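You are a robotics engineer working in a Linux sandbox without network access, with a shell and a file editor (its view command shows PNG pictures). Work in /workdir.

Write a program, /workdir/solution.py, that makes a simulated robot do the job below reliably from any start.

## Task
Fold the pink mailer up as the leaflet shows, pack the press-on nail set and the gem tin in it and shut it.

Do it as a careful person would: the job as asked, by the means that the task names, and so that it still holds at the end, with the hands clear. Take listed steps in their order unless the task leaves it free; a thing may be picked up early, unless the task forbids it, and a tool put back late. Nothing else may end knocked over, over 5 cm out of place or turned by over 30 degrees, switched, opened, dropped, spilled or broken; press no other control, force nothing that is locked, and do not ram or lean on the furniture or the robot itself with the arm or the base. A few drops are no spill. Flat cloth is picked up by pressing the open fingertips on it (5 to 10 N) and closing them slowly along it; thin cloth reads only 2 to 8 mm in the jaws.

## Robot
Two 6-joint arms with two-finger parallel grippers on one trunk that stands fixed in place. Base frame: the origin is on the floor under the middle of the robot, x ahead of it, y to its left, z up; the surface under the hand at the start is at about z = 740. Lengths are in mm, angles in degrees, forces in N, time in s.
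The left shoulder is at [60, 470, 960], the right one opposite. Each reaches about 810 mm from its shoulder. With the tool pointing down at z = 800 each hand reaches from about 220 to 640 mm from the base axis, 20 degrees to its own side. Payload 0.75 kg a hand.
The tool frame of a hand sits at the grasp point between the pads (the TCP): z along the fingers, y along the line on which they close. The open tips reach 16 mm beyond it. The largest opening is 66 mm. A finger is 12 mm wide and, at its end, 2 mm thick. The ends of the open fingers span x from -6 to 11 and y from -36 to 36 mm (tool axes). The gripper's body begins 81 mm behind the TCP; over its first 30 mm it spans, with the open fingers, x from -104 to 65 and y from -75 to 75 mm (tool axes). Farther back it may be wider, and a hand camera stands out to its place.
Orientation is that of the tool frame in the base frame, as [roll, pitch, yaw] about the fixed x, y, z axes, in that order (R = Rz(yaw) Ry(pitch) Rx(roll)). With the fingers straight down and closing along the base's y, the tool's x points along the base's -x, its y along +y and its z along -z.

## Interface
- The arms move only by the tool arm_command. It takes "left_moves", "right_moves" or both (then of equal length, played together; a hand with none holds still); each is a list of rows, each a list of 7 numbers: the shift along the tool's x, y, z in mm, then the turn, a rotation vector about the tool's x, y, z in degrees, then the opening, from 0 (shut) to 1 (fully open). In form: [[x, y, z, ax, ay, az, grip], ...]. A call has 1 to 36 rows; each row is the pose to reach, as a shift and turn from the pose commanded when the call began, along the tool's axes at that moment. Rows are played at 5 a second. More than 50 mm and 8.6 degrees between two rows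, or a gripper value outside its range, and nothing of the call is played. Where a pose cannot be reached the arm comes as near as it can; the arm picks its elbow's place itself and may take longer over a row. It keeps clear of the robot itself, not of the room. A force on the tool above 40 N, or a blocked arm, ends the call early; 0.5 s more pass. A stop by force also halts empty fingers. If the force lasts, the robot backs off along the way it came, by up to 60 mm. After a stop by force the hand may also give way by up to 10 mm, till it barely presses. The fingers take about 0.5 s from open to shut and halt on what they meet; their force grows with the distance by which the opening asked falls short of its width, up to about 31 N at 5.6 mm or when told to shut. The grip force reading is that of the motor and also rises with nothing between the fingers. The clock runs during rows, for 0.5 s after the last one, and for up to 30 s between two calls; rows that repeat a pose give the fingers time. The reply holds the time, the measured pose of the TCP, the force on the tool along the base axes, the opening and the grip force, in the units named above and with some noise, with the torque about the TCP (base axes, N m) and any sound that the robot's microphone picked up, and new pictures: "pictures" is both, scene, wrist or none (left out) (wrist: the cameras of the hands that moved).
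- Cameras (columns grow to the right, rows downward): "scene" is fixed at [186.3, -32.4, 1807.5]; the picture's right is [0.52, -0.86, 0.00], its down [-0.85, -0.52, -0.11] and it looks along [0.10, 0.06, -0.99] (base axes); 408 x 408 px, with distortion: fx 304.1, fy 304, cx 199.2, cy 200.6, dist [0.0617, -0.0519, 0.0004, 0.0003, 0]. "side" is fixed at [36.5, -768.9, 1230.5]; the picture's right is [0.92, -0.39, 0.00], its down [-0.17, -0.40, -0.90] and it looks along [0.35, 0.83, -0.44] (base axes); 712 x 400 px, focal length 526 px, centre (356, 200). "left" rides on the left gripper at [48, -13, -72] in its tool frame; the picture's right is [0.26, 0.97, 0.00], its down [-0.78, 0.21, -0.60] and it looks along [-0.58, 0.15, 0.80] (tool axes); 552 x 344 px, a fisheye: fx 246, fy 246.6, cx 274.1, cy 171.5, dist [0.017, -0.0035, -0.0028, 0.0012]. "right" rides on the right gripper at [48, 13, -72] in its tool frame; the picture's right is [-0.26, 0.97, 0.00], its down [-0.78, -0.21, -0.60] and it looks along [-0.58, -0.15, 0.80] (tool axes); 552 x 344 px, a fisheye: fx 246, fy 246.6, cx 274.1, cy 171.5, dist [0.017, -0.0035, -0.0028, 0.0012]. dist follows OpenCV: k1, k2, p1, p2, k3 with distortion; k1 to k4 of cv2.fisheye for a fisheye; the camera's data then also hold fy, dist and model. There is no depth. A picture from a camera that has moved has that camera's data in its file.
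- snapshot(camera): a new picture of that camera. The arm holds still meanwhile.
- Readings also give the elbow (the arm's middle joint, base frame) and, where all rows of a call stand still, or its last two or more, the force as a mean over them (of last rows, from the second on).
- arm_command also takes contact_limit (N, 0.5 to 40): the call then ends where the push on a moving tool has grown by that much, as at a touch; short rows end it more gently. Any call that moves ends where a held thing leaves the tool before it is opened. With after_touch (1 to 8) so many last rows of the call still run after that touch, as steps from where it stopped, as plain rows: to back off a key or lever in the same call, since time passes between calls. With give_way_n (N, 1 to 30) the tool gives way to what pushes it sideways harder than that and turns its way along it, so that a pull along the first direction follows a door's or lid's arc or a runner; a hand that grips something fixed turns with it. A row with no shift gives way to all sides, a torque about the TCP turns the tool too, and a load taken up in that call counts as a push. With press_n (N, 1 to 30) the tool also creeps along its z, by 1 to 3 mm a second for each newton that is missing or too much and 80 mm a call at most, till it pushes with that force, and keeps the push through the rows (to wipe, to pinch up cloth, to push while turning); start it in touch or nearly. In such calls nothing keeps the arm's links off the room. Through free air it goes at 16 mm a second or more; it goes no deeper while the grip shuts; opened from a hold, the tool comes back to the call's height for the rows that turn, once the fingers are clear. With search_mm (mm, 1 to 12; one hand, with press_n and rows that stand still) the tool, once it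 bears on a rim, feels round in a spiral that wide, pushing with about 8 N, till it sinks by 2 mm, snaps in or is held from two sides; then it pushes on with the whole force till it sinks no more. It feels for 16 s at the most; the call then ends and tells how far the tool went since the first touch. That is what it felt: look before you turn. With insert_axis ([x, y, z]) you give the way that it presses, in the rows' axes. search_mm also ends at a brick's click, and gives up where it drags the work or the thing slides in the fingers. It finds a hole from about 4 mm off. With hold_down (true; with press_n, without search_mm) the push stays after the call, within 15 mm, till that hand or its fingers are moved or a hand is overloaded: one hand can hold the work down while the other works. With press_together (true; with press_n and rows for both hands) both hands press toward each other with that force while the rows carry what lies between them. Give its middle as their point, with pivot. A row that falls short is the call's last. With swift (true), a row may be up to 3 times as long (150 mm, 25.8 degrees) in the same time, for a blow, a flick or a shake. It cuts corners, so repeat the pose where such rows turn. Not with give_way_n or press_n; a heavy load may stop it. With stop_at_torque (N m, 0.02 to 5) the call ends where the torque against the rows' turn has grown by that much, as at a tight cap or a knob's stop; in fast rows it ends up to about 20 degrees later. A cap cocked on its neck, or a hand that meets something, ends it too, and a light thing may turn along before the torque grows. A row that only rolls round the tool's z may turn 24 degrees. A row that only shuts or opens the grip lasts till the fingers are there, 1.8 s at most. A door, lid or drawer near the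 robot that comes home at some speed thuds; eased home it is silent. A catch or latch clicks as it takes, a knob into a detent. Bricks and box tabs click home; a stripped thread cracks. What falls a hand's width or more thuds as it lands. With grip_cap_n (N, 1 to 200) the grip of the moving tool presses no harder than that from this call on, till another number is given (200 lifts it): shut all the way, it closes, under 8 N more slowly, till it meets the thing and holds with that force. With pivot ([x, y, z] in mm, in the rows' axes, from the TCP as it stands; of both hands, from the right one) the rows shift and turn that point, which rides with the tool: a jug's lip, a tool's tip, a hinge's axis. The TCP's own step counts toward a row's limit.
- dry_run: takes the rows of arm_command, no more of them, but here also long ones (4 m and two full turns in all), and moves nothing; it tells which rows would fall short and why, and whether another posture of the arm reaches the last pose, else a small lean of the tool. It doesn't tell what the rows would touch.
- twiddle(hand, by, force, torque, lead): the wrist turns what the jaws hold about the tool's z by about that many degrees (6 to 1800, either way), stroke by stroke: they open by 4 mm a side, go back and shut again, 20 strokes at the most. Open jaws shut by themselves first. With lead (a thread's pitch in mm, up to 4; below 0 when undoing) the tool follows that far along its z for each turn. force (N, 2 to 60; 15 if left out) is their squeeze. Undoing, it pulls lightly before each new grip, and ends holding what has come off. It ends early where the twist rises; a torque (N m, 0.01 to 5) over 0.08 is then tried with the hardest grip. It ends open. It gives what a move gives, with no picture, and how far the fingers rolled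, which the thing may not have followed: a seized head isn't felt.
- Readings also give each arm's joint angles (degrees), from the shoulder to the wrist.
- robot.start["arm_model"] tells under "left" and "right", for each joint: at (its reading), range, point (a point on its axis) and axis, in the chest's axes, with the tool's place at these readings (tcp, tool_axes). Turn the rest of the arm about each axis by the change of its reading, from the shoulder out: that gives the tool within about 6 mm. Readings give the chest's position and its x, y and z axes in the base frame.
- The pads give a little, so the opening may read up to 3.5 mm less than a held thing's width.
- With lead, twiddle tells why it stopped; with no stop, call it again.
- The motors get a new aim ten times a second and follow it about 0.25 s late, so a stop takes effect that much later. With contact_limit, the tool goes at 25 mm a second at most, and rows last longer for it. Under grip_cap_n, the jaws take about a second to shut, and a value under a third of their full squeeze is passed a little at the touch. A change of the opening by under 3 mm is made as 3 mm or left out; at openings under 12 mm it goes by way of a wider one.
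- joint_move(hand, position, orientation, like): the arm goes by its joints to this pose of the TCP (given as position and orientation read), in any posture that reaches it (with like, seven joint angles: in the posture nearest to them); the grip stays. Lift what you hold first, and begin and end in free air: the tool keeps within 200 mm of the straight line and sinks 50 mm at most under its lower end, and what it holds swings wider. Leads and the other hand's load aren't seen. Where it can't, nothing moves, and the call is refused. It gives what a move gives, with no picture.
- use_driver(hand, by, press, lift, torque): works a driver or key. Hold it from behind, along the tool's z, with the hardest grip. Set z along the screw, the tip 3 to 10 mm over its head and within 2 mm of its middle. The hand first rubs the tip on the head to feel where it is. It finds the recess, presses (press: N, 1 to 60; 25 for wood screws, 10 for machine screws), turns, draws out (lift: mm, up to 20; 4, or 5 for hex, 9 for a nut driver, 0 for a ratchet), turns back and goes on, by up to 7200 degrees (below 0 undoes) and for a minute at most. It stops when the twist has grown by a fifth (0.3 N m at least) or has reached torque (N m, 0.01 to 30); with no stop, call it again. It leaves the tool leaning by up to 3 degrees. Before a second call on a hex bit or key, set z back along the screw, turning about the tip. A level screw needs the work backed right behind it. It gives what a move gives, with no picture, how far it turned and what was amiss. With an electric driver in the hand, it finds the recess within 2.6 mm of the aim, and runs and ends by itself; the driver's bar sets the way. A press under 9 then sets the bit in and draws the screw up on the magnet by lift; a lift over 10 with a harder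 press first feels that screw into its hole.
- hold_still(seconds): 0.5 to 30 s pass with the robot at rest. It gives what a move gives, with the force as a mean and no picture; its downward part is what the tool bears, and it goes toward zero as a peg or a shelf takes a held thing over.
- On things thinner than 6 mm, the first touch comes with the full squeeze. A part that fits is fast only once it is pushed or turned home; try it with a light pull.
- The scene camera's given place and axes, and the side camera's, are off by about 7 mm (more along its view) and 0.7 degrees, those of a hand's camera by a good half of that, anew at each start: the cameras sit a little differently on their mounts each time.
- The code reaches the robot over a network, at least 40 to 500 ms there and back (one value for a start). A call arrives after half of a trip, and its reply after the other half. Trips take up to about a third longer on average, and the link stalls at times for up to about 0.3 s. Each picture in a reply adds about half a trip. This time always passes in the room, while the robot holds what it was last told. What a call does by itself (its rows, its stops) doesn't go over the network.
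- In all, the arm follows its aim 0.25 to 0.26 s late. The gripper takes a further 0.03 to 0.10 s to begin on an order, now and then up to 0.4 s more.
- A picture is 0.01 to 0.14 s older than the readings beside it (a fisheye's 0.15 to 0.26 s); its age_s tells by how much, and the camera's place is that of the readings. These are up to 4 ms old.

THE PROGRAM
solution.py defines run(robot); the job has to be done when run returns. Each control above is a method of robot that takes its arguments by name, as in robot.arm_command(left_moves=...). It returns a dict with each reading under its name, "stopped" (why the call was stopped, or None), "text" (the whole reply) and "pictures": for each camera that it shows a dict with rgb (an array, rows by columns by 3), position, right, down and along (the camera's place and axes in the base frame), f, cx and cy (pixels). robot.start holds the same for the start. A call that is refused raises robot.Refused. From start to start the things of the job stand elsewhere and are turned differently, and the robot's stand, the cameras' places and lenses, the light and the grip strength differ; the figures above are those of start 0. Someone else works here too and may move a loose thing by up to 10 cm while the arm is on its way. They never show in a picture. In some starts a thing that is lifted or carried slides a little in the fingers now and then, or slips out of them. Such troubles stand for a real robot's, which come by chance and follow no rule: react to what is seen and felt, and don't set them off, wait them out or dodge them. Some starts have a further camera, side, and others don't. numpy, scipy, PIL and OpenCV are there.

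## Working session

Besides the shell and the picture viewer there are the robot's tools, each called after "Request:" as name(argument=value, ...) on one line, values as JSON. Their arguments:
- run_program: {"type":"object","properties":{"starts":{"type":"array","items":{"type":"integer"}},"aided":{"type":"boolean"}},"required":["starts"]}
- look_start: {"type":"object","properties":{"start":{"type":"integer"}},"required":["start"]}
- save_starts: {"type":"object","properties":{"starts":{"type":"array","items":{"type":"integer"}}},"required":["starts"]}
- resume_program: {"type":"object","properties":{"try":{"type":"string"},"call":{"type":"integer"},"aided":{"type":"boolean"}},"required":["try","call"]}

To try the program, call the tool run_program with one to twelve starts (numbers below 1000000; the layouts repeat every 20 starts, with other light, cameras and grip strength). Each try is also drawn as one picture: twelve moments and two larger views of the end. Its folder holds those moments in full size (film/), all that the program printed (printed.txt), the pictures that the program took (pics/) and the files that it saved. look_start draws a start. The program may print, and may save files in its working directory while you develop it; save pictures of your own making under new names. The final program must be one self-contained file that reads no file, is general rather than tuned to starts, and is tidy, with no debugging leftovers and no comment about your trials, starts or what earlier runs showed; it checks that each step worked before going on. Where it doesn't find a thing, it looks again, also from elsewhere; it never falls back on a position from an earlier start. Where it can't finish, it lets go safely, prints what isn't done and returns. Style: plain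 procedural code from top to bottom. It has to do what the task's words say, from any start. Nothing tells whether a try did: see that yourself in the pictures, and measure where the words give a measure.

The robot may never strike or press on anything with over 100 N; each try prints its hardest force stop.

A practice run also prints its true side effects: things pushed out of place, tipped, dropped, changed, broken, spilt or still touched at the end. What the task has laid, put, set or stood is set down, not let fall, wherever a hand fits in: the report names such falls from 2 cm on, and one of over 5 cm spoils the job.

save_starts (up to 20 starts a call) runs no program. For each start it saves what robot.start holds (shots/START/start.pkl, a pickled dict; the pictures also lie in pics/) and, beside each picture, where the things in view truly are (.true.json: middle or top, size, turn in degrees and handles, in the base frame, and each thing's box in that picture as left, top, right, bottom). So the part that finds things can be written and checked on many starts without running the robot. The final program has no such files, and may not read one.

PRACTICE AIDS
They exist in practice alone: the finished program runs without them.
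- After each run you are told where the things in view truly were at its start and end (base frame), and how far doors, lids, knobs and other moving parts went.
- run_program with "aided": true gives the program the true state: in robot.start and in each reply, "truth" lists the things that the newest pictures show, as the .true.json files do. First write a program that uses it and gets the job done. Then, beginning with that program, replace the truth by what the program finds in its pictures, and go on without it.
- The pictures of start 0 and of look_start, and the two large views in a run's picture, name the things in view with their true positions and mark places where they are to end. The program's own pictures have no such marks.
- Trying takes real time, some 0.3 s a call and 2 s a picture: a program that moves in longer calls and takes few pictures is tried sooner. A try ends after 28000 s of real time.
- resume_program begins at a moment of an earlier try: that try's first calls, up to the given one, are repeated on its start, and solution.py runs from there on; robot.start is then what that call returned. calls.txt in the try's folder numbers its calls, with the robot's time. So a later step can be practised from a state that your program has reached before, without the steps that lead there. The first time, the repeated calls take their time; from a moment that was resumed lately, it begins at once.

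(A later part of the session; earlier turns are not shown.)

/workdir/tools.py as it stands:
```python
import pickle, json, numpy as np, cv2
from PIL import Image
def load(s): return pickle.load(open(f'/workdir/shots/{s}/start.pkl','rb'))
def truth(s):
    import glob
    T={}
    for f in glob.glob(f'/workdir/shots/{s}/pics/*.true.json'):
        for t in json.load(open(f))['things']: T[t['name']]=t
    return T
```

```bash
cd /workdir/runs/002_start0; ls . pics; cut -c1-260 printed.txt | head -120; cat calls.txt | cut -c1-200
```

```text
.:
calls.txt
film
film.png
log.pkl
pics
printed.txt
solution.py

pics:
000_left.json
000_left.png
000_right.json
000_right.png
000_scene.json
000_scene.png
000_side.json
000_side.png
001_left.json
001_left.png
001_right.json
001_right.png
001_scene.json
001_scene.png
003_side.json
003_side.png
004_left.json
004_left.png
004_right.json
004_right.png
005_right.json
005_right.png
007_right.json
007_right.png
008_right.json
008_right.png
010_right.json
010_right.png
012_side.json
012_side.png
/workdir/runs/002_start0 ['.link', 'solution.py', 'printed.txt', 'pics'] ['Refused', 'start']
time: 1.8
left_position: [401.5, 328.4, 904.5]
left_orientation: [-179.8, 0.4, 179.8]
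left_force: [0.6, -0.6, 3.5]
left_ft_torque: [0.1, 0.06, 0.12]
left_opening: 66.1
left_finger_force: 0.1
left_joint angles: [22.5, 8.8, 0.0, 109.7, 0.0, 61.1, 22.3]
left_elbow: [157.0, 429.9, 1246.9]
right_position: [399.0, -98.0, 905.7]
right_orientation: [179.8, 0.1, 179.8]
right_force: [-1.0, -0.9, 1.5]
right_ft_torque: [-0.08, 0.03, -0.09]
right_opening: 66.1
right_finger_force: 0.0
right_joint angles: [47.6, 32.7, 0.0, 71.8, 0.1, 75.3, 47.7]
right_elbow: [203.0, -313.0, 1180.0]
left joints allow a turn about the tool's z of: [190.0, -150.0]
right joints allow a turn about the tool's z of: [120.0, -220.0]
chest position: [-0.0, 0.1, 960.2]
chest axes: [[1.0, 0.0, 0.0], [0.0, 1.0, 0.0], [0.0, 0.0, 1.0]]
dict_keys(['stopped', 'text', 'time', 'left_position', 'left_orientation', 'left_force', 'left_ft_torque', 'left_opening', 'left_finger_force', 'left_joint angles', 'left_elbow', 'right_position', 'right_orientation', 'right_force', 'right_ft_torque', 'right_o
 left t 1.8 p [401.5 328.4 904.5] err [ 1.5 -1.6  4.5] rerr [-0.2 -0.4 -0.2] F [0.6, -0.6, 3.5] op 66.1
 right t 1.8 p [399.  -98.  905.7] err [-1.   2.   5.7] rerr [ 0.2 -0.1 -0.2] F [-1.0, -0.9, 1.5] op 66.1
time: 4.5
left_position: [401.1, 328.7, 904.0]
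left_orientation: [-179.9, 0.3, 179.8]
left_force: [-0.1, -0.9, 3.3]
left_mean force: [0.28, -1.23, 3.38]
left_ft_torque: [0.1, 0.06, 0.12]
left_opening: 66.1
left_finger_force: 0.1
left_joint angles: [22.5, 8.8, 0.0, 109.8, 0.0, 61.1, 22.3]
left_elbow: [157.0, 429.9, 1246.9]
right_position: [399.1, -98.1, 904.8]
right_orientation: [179.8, 0.1, 179.8]
right_force: [-1.2, -0.5, 1.9]
right_mean force: [-1.74, -1.37, 2.35]
right_ft_torque: [-0.14, 0.03, -0.1]
right_opening: 66.1
right_finger_force: 0.1
right_joint angles: [47.6, 32.7, 0.0, 71.8, 0.1, 75.2, 47.7]
right_elbow: [203.0, -313.0, 1180.0]
chest position: [-0.0, 0.1, 960.2]
chest axes: [[1.0, 0.0, 0.0], [0.0, 1.0, 0.0], [0.0, 0.0, 1.0]]
 left t 4.5 p [401.1 328.7 904. ] err [ 1.1 -1.3  4. ] rerr [-0.1 -0.3 -0.2] F [-0.1, -0.9, 3.3] op 66.1
 right t 4.5 p [399.1 -98.1 904.8] err [-0.9  1.9  4.8] rerr [ 0.2 -0.1 -0.2] F [-1.2, -0.5, 1.9] op 66.1
taken dict_keys(['stopped', 'text', 'taken', 'truth', 'pictures'])
 left t 6.2 p [361.9 423.3 939.2] err [ 11.9 -26.7 -10.8] rerr [-0.2 -0.   0.2] F [8.2, -1.4, -0.7] op 66.1
 right t 6.2 p [466.9 -37.5 909.7] err [-173.1 -137.5  -20.3] rerr [0.3 7.5 0.1] F [-3.5, -2.4, 1.4] op 66.1
 left t 7.1 p [361.6 423.4 939.2] err [ 11.6 -26.6 -10.8] rerr [-0.2 -0.   0.2] F [7.6, -2.7, -0.9] op 66.1
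 right t 7.1 p [466.4 -38.2 908.3] err [-193.6 -238.2  -21.7] rerr [0.1 7.7 0. ] F [-4.3, -4.0, 0.9] op 66.1
 left t 10.8 p [361.1 423.7 939.1] err [ 11.1 -26.3 -10.9] rerr [-0.2  0.1  0.2] F [6.9, -2.0, -0.7] op 66.1
 right t 10.8 p [ 207.6 -335.9  910.6] err [-192.4 -235.9   10.6] rerr [0.7 6.7 0.4] F [4.1, 5.0, -0.4] op 0.0
 left t 12.4 p [361.  423.7 939.1] err [ 11.  -26.3 -10.9] rerr [-0.2  0.1  0.2] F [6.4, -1.9, 0.1] op 66.1
 right t 12.4 p [ 197.6 -419.5  819.7] err [-202.4 -219.5   29.7] rerr [1.2 6.6 0. ] F [0.9, 2.7, 3.4] op 0.0
time: 13.3
left_position: [360.9, 423.8, 939.1]
left_orientation: [-179.8, -0.1, -179.8]
left_force: [6.0, -1.5, -1.7]
left_ft_torque: [0.02, -0.04, 0.13]
left_opening: 66.1
left_finger_force: 0.0
left_joint angles: [8.6, -5.2, 0.0, 119.9, 0.2, 65.4, 8.7]
left_elbow: [91.9, 465.1, 1264.1]
right_position: [197.9, -419.6, 818.6]
right_orientation: [178.8, -6.5, -179.9]
right_force: [0.8, 0.3, 4.6]
right_ft_torque: [-0.02, 0.1, -0.02]
right_opening: 0.0
right_finger_force: 24.0
right_joint angles: [16.1, -11.3, 0.0, 157.3, 4.6, 40.1, 12.4]
right_elbow: [60.1, -470.2, 1265.7]
right hand out of reach, approached as far as the arm can: row 1 (row 1: the arm would meet the robot's body; short by 4.0 mm and 0.0 degrees)
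right joints allow a turn about the tool's z of: [20.0, 0.0]
chest position: [-0.0, 0.1, 960.2]
chest axes: [[1.0, 0.0, 0.0], [0.0, 1.0, 0.0], [0.0, 0.0, 1.0]]
 left t 13.3 p [360.9 423.8 939.1] err [ 10.9 -26.2 -10.9] rerr [-0.2  0.1  0.2] F [6.0, -1.5, -1.7] op 66.1
 right t 13.3 p [ 197.9 -419.6  818.6] err [-202.1 -219.6   78.6] rerr [1.2 6.5 0. ] F [0.8, 0.3, 4.6] op 0.0
 left t 14.9 p [360.7 423.9 939. ] err [ 10.7 -26.1 -11. ] rerr [-0.2  0.1  0.2] F [4.7, -0.7, -1.4] op 66.1
 right t 14.9 p [ 197.6 -419.7  818.5] err [-202.4 -219.7   78.5] rerr [1.2 6.6 0. ] F [-0.4, 0.3, 3.0] op 0.0
 left t 16.1 p [360.7 423.9 939. ] err [ 10.7 -26.1 -11. ] rerr [-0.2  0.1  0.2] F [4.5, -2.1, -1.0] op 66.1
 right t 16.1 p [ 197.5 -419.7  818.4] err [-202.5 -219.7   78.4] rerr [1.1 6.6 0. ] F [1.0, 0.8, 3.7] op 0.0
 left t 17.1 p [360.6 423.9 939. ] err [ 10.6 -26.1 -11. ] rerr [-0.2  0.1  0.2] F [4.4, -2.4, -1.3] op 66.1
 right t 17.1 p [ 192.8 -421.5  834.1] err [-207.2 -221.5   94.1] rerr [0.9 7.8 0.5] F [-1.8, 0.2, -7.2] op 0.0
{'stopped': None, 'text': 'right hand would fall short: row 2 (row 2: joint 2 at its end (1 is at the shoulder); short by 160.0 mm and 0.0 degrees; no clear posture reaches the last pose from here)', 'right hand would fall short': 'row 2 (row 2: joint 2 at its
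1 1.8 s arm_command
2 4.5 s hold_still
3 4.6 s snapshot
4 6.2 s arm_command
5 7.1 s arm_command
6 10.8 s arm_command
7 12.4 s arm_command
8 13.3 s arm_command
9 14.9 s hold_still
10 15.0 s snapshot
11 16.1 s arm_command
12 17.1 s arm_command
13 17.2 s dry_run
```

```bash
cd /workdir; cat >> tools.py <<'E'
def project(p, X):
    X=np.asarray(X,float); R=np.array([p['right'],p['down'],p['along']]); q=(X-np.array(p['position']))@R.T
    fx=p['f']; fy=p.get('fy',fx); m=p.get('model')
    if m=='fisheye':
        r=np.hypot(q[...,0],q[...,1]); th=np.arctan2(r,q[...,2]); k=p['dist']; t2=th*th
        s=th*(1+t2*(k[0]+t2*(k[1]+t2*(k[2]+t2*k[3]))))/np.maximum(r,1e-9)
        x,y=q[...,0]*s,q[...,1]*s
    else:
        x,y=q[...,0]/q[...,2],q[...,1]/q[...,2]
        if m=='radial':
            k1,k2,p1,p2,k3=p['dist']; r2=x*x+y*y; g=1+r2*(k1+r2*(k2+r2*k3))
            x,y=x*g+2*p1*x*y+p2*(r2+2*x*x), y*g+p1*(r2+2*y*y)+2*p2*x*y
    return np.stack([fx*x+p['cx'],fy*y+p['cy']],-1)
def rays(p,uv):
    uv=np.asarray(uv,float); fx=p['f']; fy=p.get('fy',fx); m=p.get('model')
    x=(uv[...,0]-p['cx'])/fx; y=(uv[...,1]-p['cy'])/fy
    if m=='fisheye':
        d=np.hypot(x,y); th=d.copy(); k=p['dist']
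        for _ in range(8): t2=th*th; th=d/(1+t2*(k[0]+t2*(k[1]+t2*(k[2]+t2*k[3]))))
        s=np.sin(th)/np.maximum(d,1e-9); v=np.stack([x*s,y*s,np.cos(th)],-1)
    else:
        if m=='radial':
            k1,k2,p1,p2,k3=p['dist']; x0,y0=x,y
            for _ in range(8):
                r2=x*x+y*y; g=1+r2*(k1+r2*(k2+r2*k3))
                x,y=(x0-2*p1*x*y-p2*(r2+2*x*x))/g,(y0-p1*(r2+2*y*y)-2*p2*x*y)/g
        v=np.stack([x,y,np.ones_like(x)],-1); v/=np.linalg.norm(v,axis=-1,keepdims=True)
    return v@np.array([p['right'],p['down'],p['along']])
def onplane(p,uv,z=740):
    d=rays(p,uv); o=np.array(p['position']); return o+d*((z-o[2])/d[...,2])[...,None]
def rect(p,xr,yr,z=742,res=1.0,M=None):
    xs=np.arange(xr[1],xr[0],-res); ys=np.arange(yr[1],yr[0],-res)
    X=np.stack(list(np.meshgrid(xs,ys,indexing='ij'))+[np.full((len(xs),len(ys)),z,float)],-1)
    if M is not None: X=X@M[0].T+M[1]
    uv=project(p,X).astype(np.float32)
    return cv2.remap(p['rgb'],uv[...,0],uv[...,1],cv2.INTER_CUBIC)
def mframe(T):
    m=T['pink mailer']; a=np.radians(m['yaw']+90)
    if 'pink mailer left inner wall' in T and 'pink mailer right inner wall' in T:
        v=np.array(T['pink mailer left inner wall']['handles'][0])-np.array(T['pink mailer right inner wall']['handles'][0]); a=np.arctan2(v[1],v[0])-np.pi/2
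    return np.array([[np.cos(a),-np.sin(a),0],[np.sin(a),np.cos(a),0],[0,0,1]]), np.array([m['centre'][0],m['centre'][1],0.])
def sheet(ims,cols,fn,scale=1):
    ims=[cv2.resize(i,None,fx=scale,fy=scale,interpolation=cv2.INTER_CUBIC if scale>1 else cv2.INTER_AREA) if scale!=1 else i for i in ims]
    h=max(i.shape[0] for i in ims); w=max(i.shape[1] for i in ims); rows=(len(ims)+cols-1)//cols
    o=np.zeros((rows*h,cols*w,3),np.uint8)
    for k,i in enumerate(ims): o[k//cols*h:k//cols*h+i.shape[0],k%cols*w:k%cols*w+i.shape[1]]=i[...,:3]
    Image.fromarray(o).save(fn)
E
python3 -c "
from tools import *
# leaflet from the best side views
ims=[]
for s in range(20):
    ims.append(load(s)['pictures']['side']['rgb'])
sheet(ims,4,'v/all_side.png',0.6)
"; ls runs/002_start0/film; python3 -c "
from PIL import Image; import glob
print([(f,Image.open(f).size) for f in sorted(glob.glob('/workdir/runs/002_start0/film/*'))][:3], Image.open('/workdir/runs/002_start0/film.png').size)"
```

```text
00_0s.png
01_0s.png
02_2s.png
03_2s.png
04_2s.png
05_7s.png
06_7s.png
07_12s.png
08_12s.png
09_12s.png
10_17s.png
11_17s.png
[('/workdir/runs/002_start0/film/00_0s.png', (640, 400)), ('/workdir/runs/002_start0/film/01_0s.png', (640, 400)), ('/workdir/runs/002_start0/film/02_2s.png', (640, 400))] (1280, 1000)
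```

View /workdir/v/all_side.png

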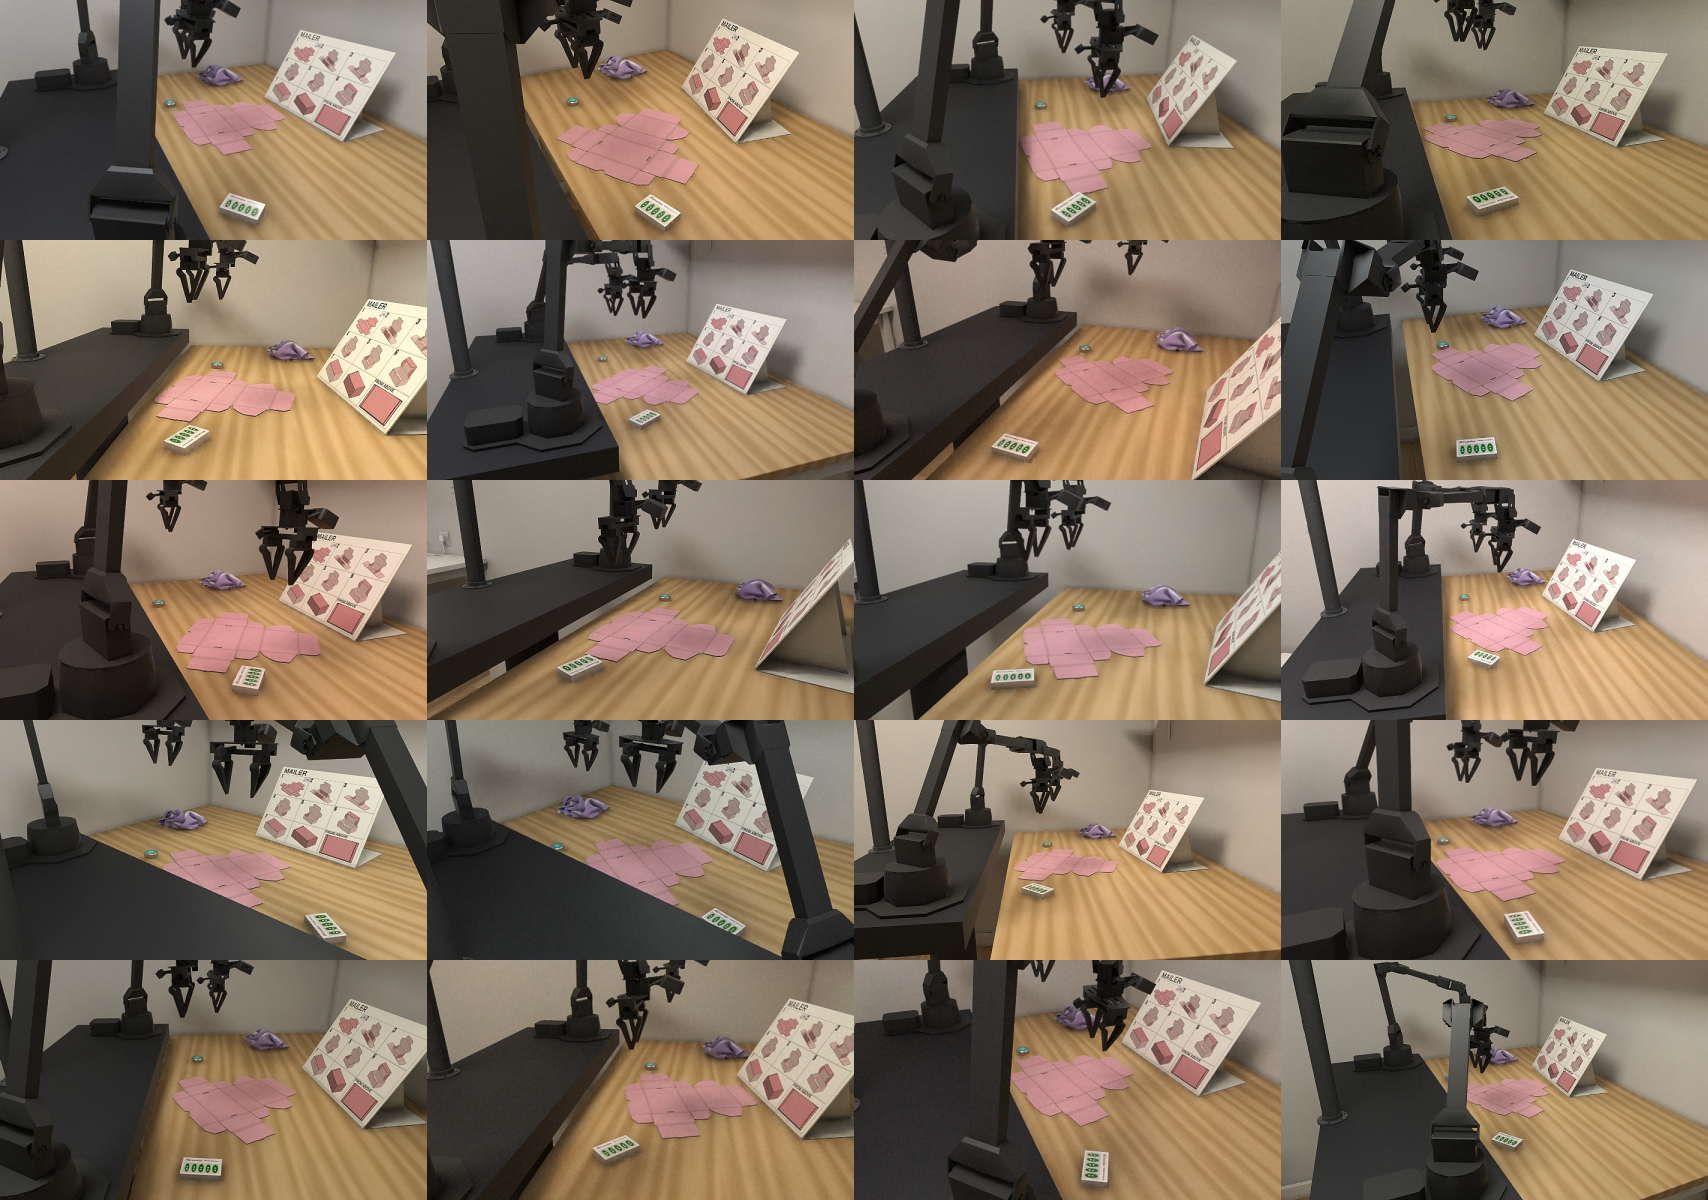

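View /workdir/runs/002_start0/film.png

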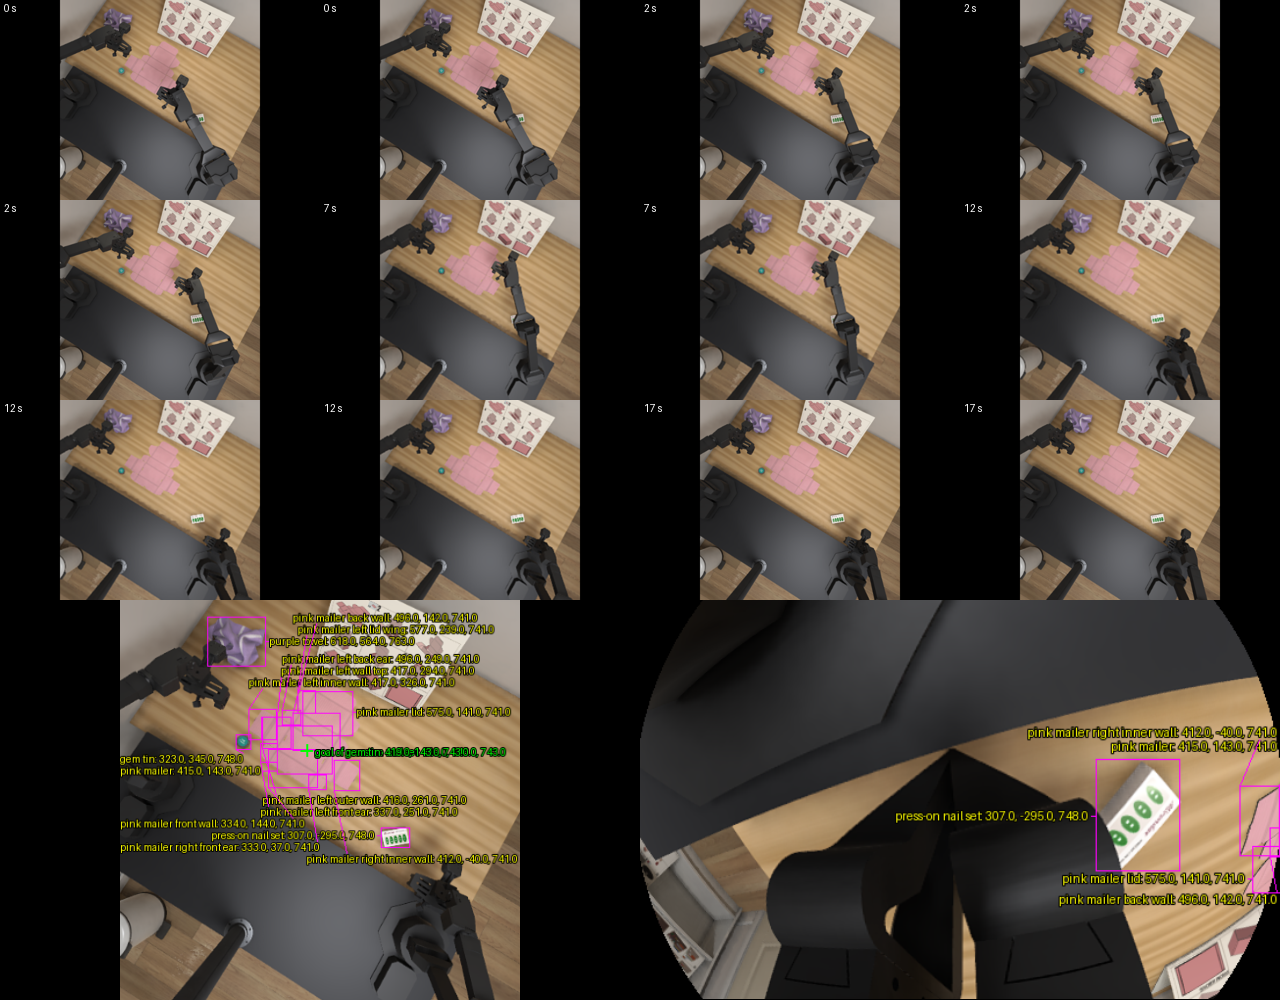

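```bash
cd /workdir; python3 -c "
from tools import *
ims=[]
for s in range(20):
    p=load(s)['pictures']['scene']
    im=rect(p,(50,950),(-650,750),z=740,res=4)
    for x in range(100,950,100): cv2.line(im,(0,int((950-x)/4)),(im.shape[1],int((950-x)/4)),(0,255,255) if x!=200 else (255,0,0),1)
    for y in (-400,0,400): cv2.line(im,(int((750-y)/4),0),(int((750-y)/4),im.shape[0]),(0,255,255),1)
    cv2.putText(im,str(s),(5,20),0,0.7,(255,255,255),2)
    ims.append(im)
sheet(ims,5,'v/a.png')
p=load(0)['pictures']['scene']
im=rect(p,(50,250),(-650,750),z=833,res=1)
g=im.astype(int); w=(g[...,0]-g[...,2]>25)
print([250-np.max(np.nonzero(w[:,c])[0]) for c in (500,600,700,800)])
"
```

```text
[np.int64(184), np.int64(184), np.int64(184), np.int64(185)]
```

View /workdir/v/a.png

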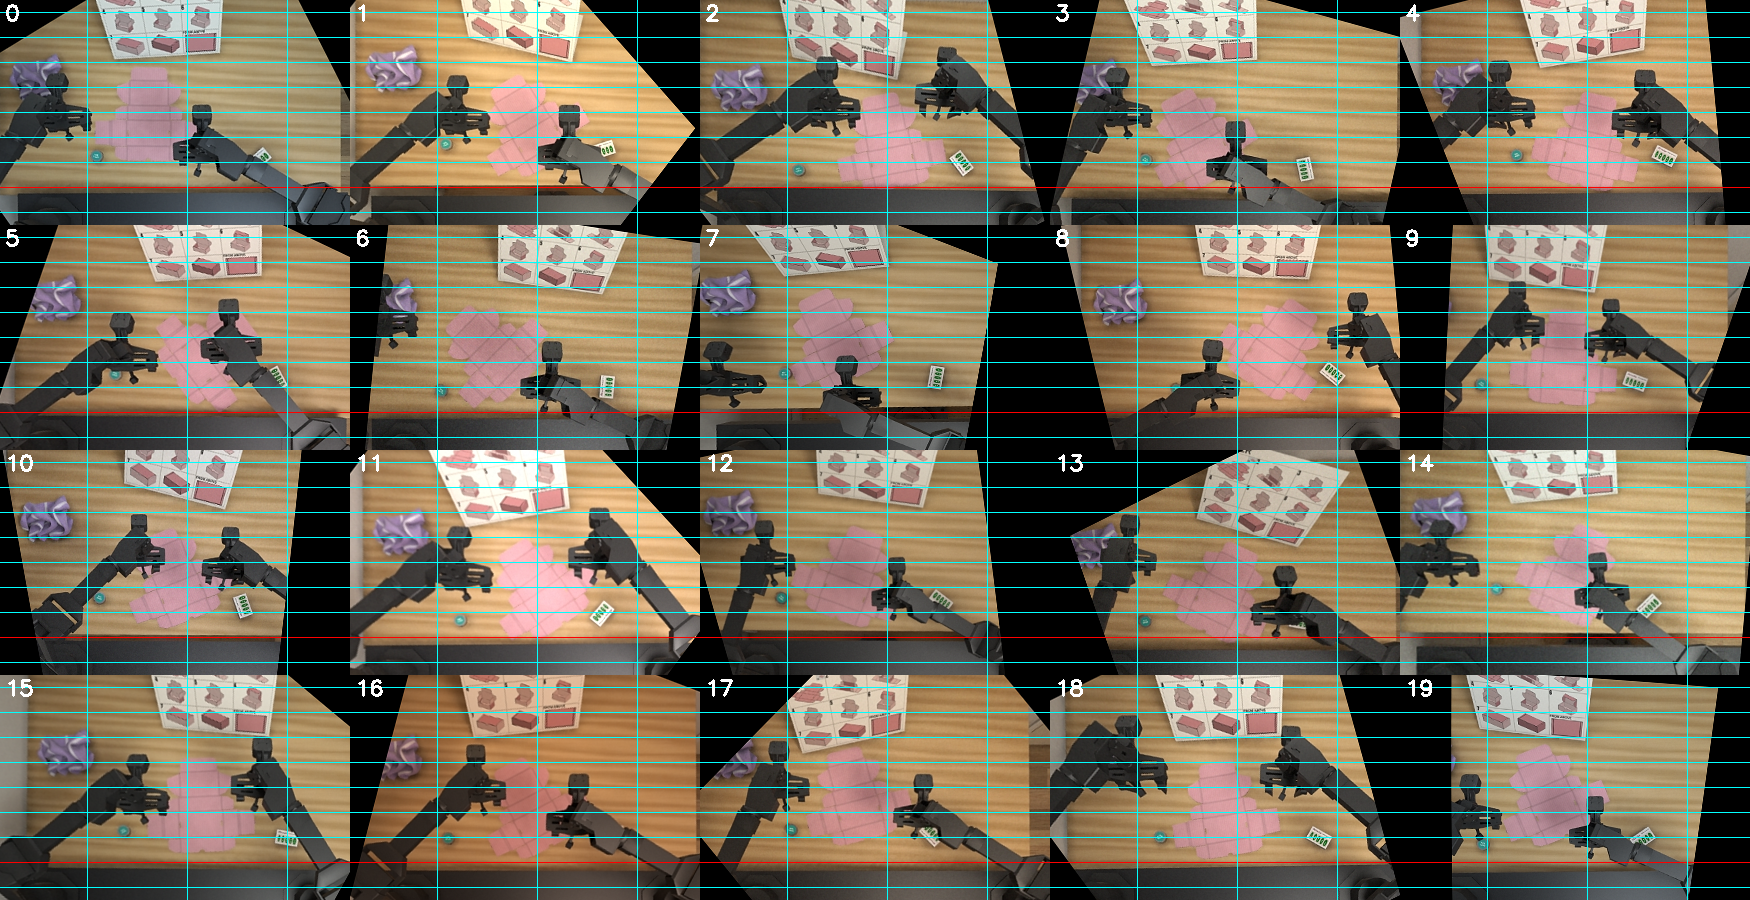

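```bash
cd /workdir; cat > outl.py <<'E'
from tools import *
res=0.5
xr=(-140,290); yr=(-240,240)
def pink(im):
    f=im.astype(np.float32)+4
    return np.log(f[...,2]/f[...,1])+0.5*np.log(f[...,0]/f[...,1])
ims=[];
for s in range(20):
    d=load(s); M=mframe(truth(s))
    for c in ('side','scene'):
        ims.append((s,c,rect(d['pictures'][c],xr,yr,742.5,res,M)))
def norm(im):
    k=pink(im); k=cv2.GaussianBlur(k,(0,0),1.5)
    hi=np.median(k[380:660,380:580]); lo=np.median(np.r_[k[:150,:150].ravel(),k[:150,-150:].ravel()])
    valid=cv2.erode((im[...,0]>0.55*np.median(im[380:660,380:580,0])).astype(np.uint8),np.ones((15,15)))
    return np.clip((k-lo)/(hi-lo),0,1).astype(np.float32),valid
ref,_=norm(ims[0][2])
for it in range(2):
    acc=0;n=0;accg=0;Hs=[]
    for s,c,im in ims:
        k,v=norm(im)
        H=np.eye(3,dtype=np.float32)
        try:
            for g in (31,9): cc,H=cv2.findTransformECC(ref,k,H,cv2.MOTION_HOMOGRAPHY,(3,40,1e-5),v,g)
        except Exception as e: continue
        if cc<0.93: continue
        w=lambda a:cv2.warpPerspective(a,H,a.shape[1::-1],flags=cv2.INTER_LINEAR|cv2.WARP_INVERSE_MAP)
        vv=w(v.astype(np.float32)); acc=acc+w(k)*vv; n=n+vv; g=im.astype(np.float32)/np.median(im[380:660,380:580],axis=(0,1)); accg=accg+w(g.astype(np.float32))*vv[...,None]; Hs.append(H/H[2,2])
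    ref=(acc/np.maximum(n,1e-3)).astype(np.float32); G=accg/np.maximum(n,1e-3)[...,None]
    Hm=np.mean(Hs,0); print(len(Hs),Hm)
    ref=cv2.warpPerspective(ref,Hm,ref.shape[::-1]); G=cv2.warpPerspective(G.astype(np.float32),Hm,ref.shape[::-1])
np.savez('outl.npz',ref=ref,G=G)
o=np.clip((G-0.55)*400,0,255).astype(np.uint8).copy()
for x in range(-120,290,20): cv2.putText(o,str(x),(2,int((290-x)/res)+4),0,0.4,(0,0,0),1); cv2.line(o,(35,int((290-x)/res)),(45,int((290-x)/res)),(0,0,0))
for y in range(-220,240,20): cv2.putText(o,str(y),(int((240-y)/res)-12,12),0,0.35,(0,0,0),1); cv2.line(o,(int((240-y)/res),15),(int((240-y)/res),25),(0,0,0))
Image.fromarray(o).save('v/a.png')
cs,_=cv2.findContours((ref>0.5).astype(np.uint8),cv2.RETR_EXTERNAL,cv2.CHAIN_APPROX_NONE); c=max(cs,key=len)
ap=cv2.approxPolyDP(c,1.6,True)[:,0]; print([(290-v*res,240-u*res) for u,v in ap.tolist()])
E
python3 outl.py
```

```text
40 [[ 1.0015185e+00  1.2658635e-02 -1.1333178e+01]
 [-1.9705591e-03  1.0058162e+00  8.6848927e+00]
 [ 9.5091300e-06  1.6662203e-06  1.0000000e+00]]
40 [[ 1.0036838e+00 -7.3283095e-06 -4.0450487e-01]
 [ 4.1162227e-03  1.0006702e+00 -1.1908462e+00]
 [ 7.1890281e-06 -1.8470080e-06  1.0000000e+00]]
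[(260.5, 63.5), (254.5, 71.5), (247.5, 75.5), (238.5, 77.0), (214.0, 77.0), (204.5, 82.5), (200.5, 88.5), (188.5, 124.0), (186.0, 129.0), (182.5, 131.5), (165.0, 132.0), (152.0, 130.0), (133.0, 116.5), (124.0, 107.5), (113.5, 91.0), (111.0, 89.5), (107.5, 93.5), (106.5, 106.0), (104.5, 114.0), (95.0, 131.0), (91.5, 135.0), (88.0, 136.5), (60.5, 136.5), (55.0, 135.0), (53.0, 136.5), (51.0, 149.0), (47.0, 158.5), (45.0, 205.0), (44.0, 211.5), (42.0, 214.5), (40.0, 215.5), (11.5, 216.0), (4.5, 218.0), (-7.0, 218.0), (-13.5, 216.0), (-42.0, 215.5), (-45.5, 214.0), (-47.5, 209.5), (-50.0, 160.5), (-54.0, 148.0), (-55.5, 137.5), (-58.5, 135.0), (-64.0, 136.5), (-88.5, 136.5), (-94.5, 134.5), (-108.0, 112.0), (-112.5, 80.5), (-112.0, 18.0), (-111.0, 15.5), (-104.0, 9.0), (-102.5, 5.5), (-103.5, -1.5), (-110.0, -8.0), (-112.0, -13.0), (-112.0, -77.0), (-109.5, -89.0), (-108.5, -102.5), (-98.0, -123.0), (-93.0, -129.0), (-88.5, -130.0), (-65.0, -130.0), (-57.0, -128.5), (-55.5, -130.0), (-54.5, -140.5), (-50.0, -152.5), (-46.5, -205.0), (-44.0, -207.5), (-40.5, -208.5), (-14.0, -208.5), (-8.0, -210.5), (3.0, -210.5), (16.0, -208.0), (42.0, -207.5), (44.5, -204.5), (45.5, -198.5), (47.5, -151.0), (52.0, -140.5), (52.5, -130.5), (55.5, -128.0), (60.5, -129.0), (86.0, -129.0), (92.0, -127.0), (105.0, -105.5), (107.0, -97.0), (107.5, -87.5), (110.5, -83.0), (112.5, -83.0), (122.5, -97.5), (132.5, -108.0), (150.0, -120.5), (157.5, -123.5), (182.5, -123.0), (185.0, -121.5), (188.5, -115.0), (199.5, -83.0), (205.5, -75.0), (216.5, -68.5), (242.0, -68.0), (247.0, -67.0), (253.5, -63.5), (259.5, -56.5), (262.5, -47.5), (263.0, 31.5), (262.5, 56.0)]
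```

View /workdir/v/a.png

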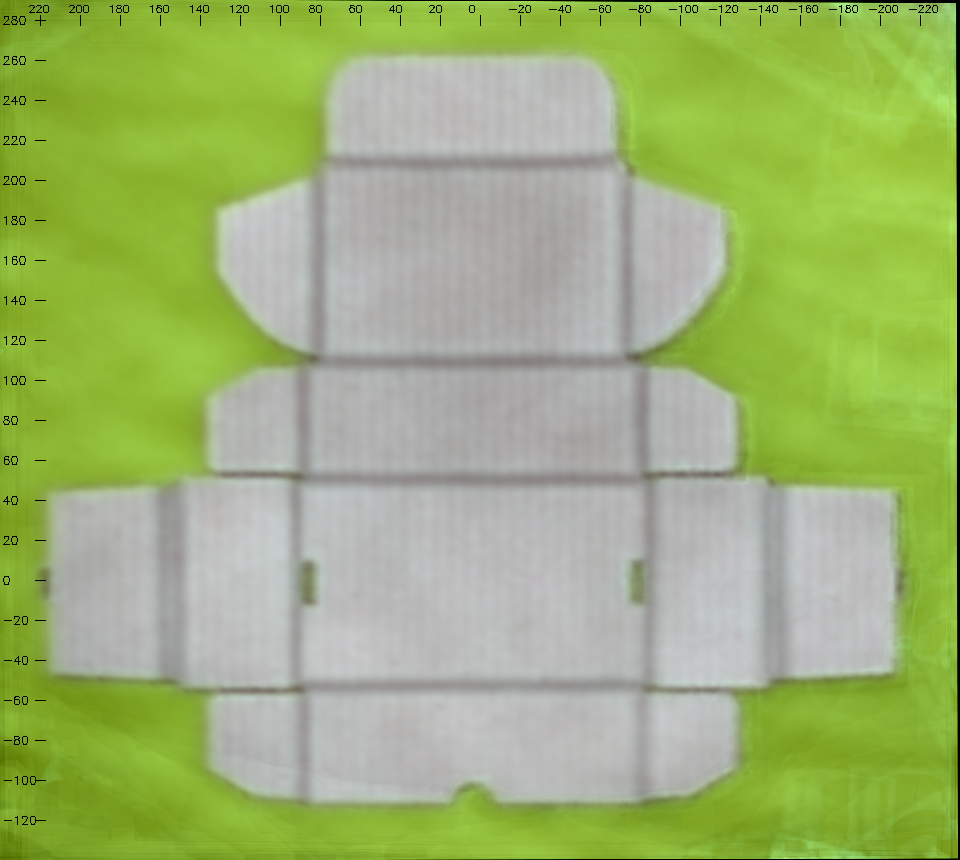

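```bash
cd /workdir; cat > lib0.py <<'E'
import numpy as np, cv2, pickle, time, os
from scipy.spatial.transform import Rotation as Rot
np.set_printoptions(precision=1, suppress=True, linewidth=200)
S = {}
HANDS = ('left', 'right')
def log(*a):
    with open('log.txt', 'a') as f: print(*a, file=f)
def rpy(o): return Rot.from_euler('xyz', o, degrees=True).as_matrix()
def rv(v): return Rot.from_rotvec(np.asarray(v, float), degrees=True).as_matrix()
def torv(R): return Rot.from_matrix(R).as_rotvec(degrees=True)
def V(*a): return np.array(a, float)
def unit(v): return np.asarray(v, float) / np.linalg.norm(v)
DOWN = rpy([180, 0, 180])
def ori(z, y):
    z = unit(z); y = unit(np.asarray(y, float) - z * (z @ np.asarray(y, float)))
    return np.column_stack([np.cross(y, z), y, z])
def tilted(az, tilt, spin=0):
    a = np.radians(az)
    return rv(tilt * V(np.sin(a), -np.cos(a), 0)) @ rv([0, 0, spin]) @ DOWN
def pose(h, r=None):
    r = r or S['r']
    return np.array(r[h + '_position'], float), rpy(r[h + '_orientation'])
def init(robot):
    S['robot'] = robot; S['r'] = robot.start; S['log'] = [('start', {}, robot.start)]; S['n'] = 0; S['T'] = {}
    S['cmd'] = {h: list(pose(h)) + [min(1, robot.start[h + '_opening'] / 66)] for h in HANDS}
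    note(robot.start)
def note(r):
    for t in r.get('truth', []) or []: S['T'][t['name']] = t
def call(name, tag='', **kw):
    r = getattr(S['robot'], name)(**kw); S['n'] += 1
    if 'left_position' in r: S['r'] = r
    note(r)
    S['log'].append((tag or name, {h: list(c) for h, c in S['cmd'].items()}, {**{k: v for k, v in S['r'].items() if k != 'pictures'}, **r}))
    return r
def rows_for(h, wps, step=30, astep=6):
    p, R, g = S['cmd'][h]; out = []
    for w in wps:
        p1, R1, g1 = np.array(w[0], float), w[1], w[2]
        v = torv(R.T @ R1)
        k = w[3] if len(w) > 3 else max(1, int(np.ceil(max(np.linalg.norm(p1 - p) / step, np.linalg.norm(v) / astep))))
        out += [(p + (p1 - p) * i / k, R @ rv(v * i / k), g1) for i in range(1, k + 1)]
        p, R, g = p1, R1, g1
    return out
def play(seq, pictures='none', **kw):
    n = max(len(s) for s in seq.values())
    seq = {h: s + [s[-1]] * (n - len(s)) for h, s in seq.items()}
    for i in range(0, n, 36):
        a = {}
        for h, s in seq.items():
            p0, R0, _ = S['cmd'][h]
            a[h + '_moves'] = [[float(x) for x in list(R0.T @ (p - p0)) + list(torv(R0.T @ R)) + [min(1, max(0, g))]] for p, R, g in s[i:i + 36]]
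            S['cmd'][h] = list(s[min(i + 35, n - 1)])
        r = call('arm_command', pictures=pictures if i + 36 >= n else 'none', **a, **kw)
        short = [l for l in r['text'].split('\n') if 'out of reach' in l]
        if r['stopped'] or short:
            log('STOPPED', S['n'], r['stopped'], short)
            for h in seq: S['cmd'][h][:2] = pose(h)
            break
    return r
def go(left=None, right=None, step=30, astep=6, **kw):
    return play({h: rows_for(h, w, step, astep) for h, w in (('left', left), ('right', right)) if w}, **kw)
def show(tag='', hands=HANDS):
    r = S['r']
    for h in hands:
        p, R = pose(h); c = S['cmd'][h]
        log(S['n'], tag, h[0], 't', r['time'], 'p', p, 'err', p - c[0], 'rerr', torv(R @ c[1].T), 'F', r[h + '_force'], 'op', r[h + '_opening'])
def snap(c): return call('snapshot', camera=c)
def dump(): pickle.dump(S['log'], open('log.pkl', 'wb'))
E
cat > e2.py <<'E'
def run(robot):
    init(robot)
    go(left=[([300,450,1000],DOWN,1)], right=[([330,-150,950],DOWN,1)])
    # calibration views of the blank, right hand
    for h,s in (('right',-1),('left',1)):
        for (p,az,t,sp) in [([370,0,850],50,0,0),([370,0,780],50,0,0),([370,0,780],50,25,0),([370,-30,780],50,45,-30),([370,-30,780],90,45,0),([370,-30,780],90,45,-90),([370,-30,780],90,25,-90),([330,0,780],90,0,-90),([330,0,780],50,20,-130),([330,0,780],50,20,-40),([330,0,780],50,20,30),([330,0,780],50,20,80),([330,-80,780],90,45,90),([330,-150,850],50,0,0),([370,0,850],50,0,0),([370,0,780],50,0,0)]:
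            go(**{h:[([p[0],-s*p[1],p[2]],tilted(-s*az,t,-s*sp),1)]}); r=snap(h); show('',[h])
        go(**{h:[([300,s*400,950],DOWN,1)]})
    # one hand seen from the other
    go(left=[([360,110,930],tilted(-90,70,90),1)], right=[([330,-60,860],DOWN,1)]); snap('left'); show()
    go(right=[([330,-60,860],DOWN,0)]); snap('left'); snap('right')
    go(right=[([330,-60,860],tilted(0,0,-90),0)]); snap('left')
    go(right=[([330,-60,860],tilted(0,0,-90),1)]); snap('left'); show()
    go(left=[([300,400,950],DOWN,1)], right=[([330,-150,950],DOWN,1)])
    go(right=[([560,-10,900],tilted(30,60,-30),1)]); snap('right'); show()
    go(right=[([560,40,920],tilted(20,70,-30),1)]); snap('right'); show()
    dump()
E
cat lib0.py e2.py > solution.py
```

```text
(no output)
```

Request:
run_program(starts=[18], aided=true)

```text
start 18: the program ran to its end; ended at 115 s after 81 calls; force stops 0; side effects: none; picture: runs/003_start18/film.png
truly, at the start (base frame, mm): pink mailer middle [347.0, 48.0, 741.0], turned -82.0 degrees; press-on nail set middle [299.0, -318.0, 748.0], turned -120.0 degrees; pink mailer inside top [351.0, 49.0, 743.0], turned -82.0 degrees; gem tin middle [313.0, 308.0, 748.0], turned -62.0 degrees; pink mailer right inner wall middle [373.0, -133.0, 741.0], turned to -0.0 degrees (shut 90.0, open 0.0); pink mailer right wall top middle [369.0, -101.0, 741.0], turned to -0.0 degrees (shut 90.0, open 0.0); pink mailer right outer wall middle [364.0, -69.0, 741.0], turned to -0.0 degrees (shut 90.0, open 0.0); pink mailer right front ear middle [284.0, -70.0, 741.0], turned to -0.0 degrees (shut 90.0, open 0.0); pink mailer right back ear middle [441.0, -47.0, 741.0], turned to 0.0 degrees (shut 90.0, open 0.0); pink mailer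 left wall top middle [325.0, 197.0, 741.0], turned to -0.0 degrees (shut 90.0, open 0.0); pink mailer left inner wall middle [321.0, 229.0, 741.0], turned to -0.0 degrees (shut 90.0, open 0.0); pink mailer left outer wall middle [330.0, 165.0, 741.0], turned to -0.0 degrees (shut 90.0, open 0.0); pink mailer left back ear middle [410.0, 166.0, 741.0], turned to 0.0 degrees (shut 90.0, open 0.0); pink mailer right lid wing middle [520.0, -26.0, 741.0], turned to 0.0 degrees (shut 90.0, open 0.0); pink mailer left front ear middle [253.0, 143.0, 741.0], turned to -0.0 degrees (shut 90.0, open 0.0); pink mailer left lid wing middle [492.0, 169.0, 741.0], turned to 0.0 degrees (shut 90.0, open 0.0)
truly, at the end (base frame, mm): pink mailer middle [346.0, 49.0, 742.0], turned -82.0 degrees; press-on nail set middle [299.0, -318.0, 748.0], turned -120.0 degrees; pink mailer inside top [350.0, 50.0, 743.0], turned -82.0 degrees; gem tin middle [313.0, 308.0, 748.0], turned -62.0 degrees; pink mailer left outer wall middle [330.0, 166.0, 742.0], turned to 0.0 degrees (shut 90.0, open 0.0); pink mailer left wall top middle [325.0, 199.0, 742.0], turned to 0.0 degrees (shut 90.0, open 0.0); pink mailer left back ear middle [410.0, 167.0, 742.0], turned to 0.0 degrees (shut 90.0, open 0.0); pink mailer left front ear middle [253.0, 144.0, 742.0], turned to 0.0 degrees (shut 90.0, open 0.0); pink mailer left inner wall middle [321.0, 230.0, 742.0], turned to -0.0 degrees (shut 90.0, open 0.0); pink mailer back wall middle [427.0, 61.0, 742.0], turned to -0.0 degrees (shut 90.0, open 0.0); pink mailer front wall middle [266.0, 38.0, 742.0], turned to 0.0 degrees (shut 90.0, open 0.0); pink mailer left lid wing middle [492.0, 169.0, 742.0], turned to 0.0 degrees (shut 90.0, open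 0.0); pink mailer tuck flap middle [580.0, 82.0, 741.0], turned to -0.0 degrees (shut 90.0, open 0.0); pink mailer lid middle [505.0, 72.0, 741.0], turned to 0.0 degrees (shut 90.0, open 0.0); pink mailer right lid wing middle [519.0, -26.0, 742.0], turned to 0.0 degrees (shut 90.0, open 0.0); pink mailer right outer wall middle [363.0, -68.0, 742.0], turned to 0.0 degrees (shut 90.0, open 0.0)
truly, parts that move: pink mailer right inner wall turns from 90 (shut) to 0 (open) degrees: -0 at the start, -0 to -0 on the way, -0 at the end; pink mailer right wall top turns from 90 (shut) to 0 (open) degrees: -0 at the start, -0 to -0 on the way, -0 at the end; pink mailer right outer wall turns from 90 (shut) to 0 (open) degrees: -0 at the start, -0 to -0 on the way, 0 at the end; pink mailer right front ear turns from 90 (shut) to 0 (open) degrees: -0 at the start, -0 to -0 on the way, 0 at the end; pink mailer right back ear turns from 90 (shut) to 0 (open) degrees: 0 at the start, 0 to 0 on the way, 0 at the end; pink mailer left wall top turns from 90 (shut) to 0 (open) degrees: -0 at the start, -0 to -0 on the way, 0 at the end; pink mailer left inner wall turns from 90 (shut) to 0 (open) degrees: -0 at the start, -0 to -0 on the way, -0 at the end; pink mailer left outer wall turns from 90 (shut) to 0 (open) degrees: -0 at the start, -0 to -0 on the way, 0 at the end
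```

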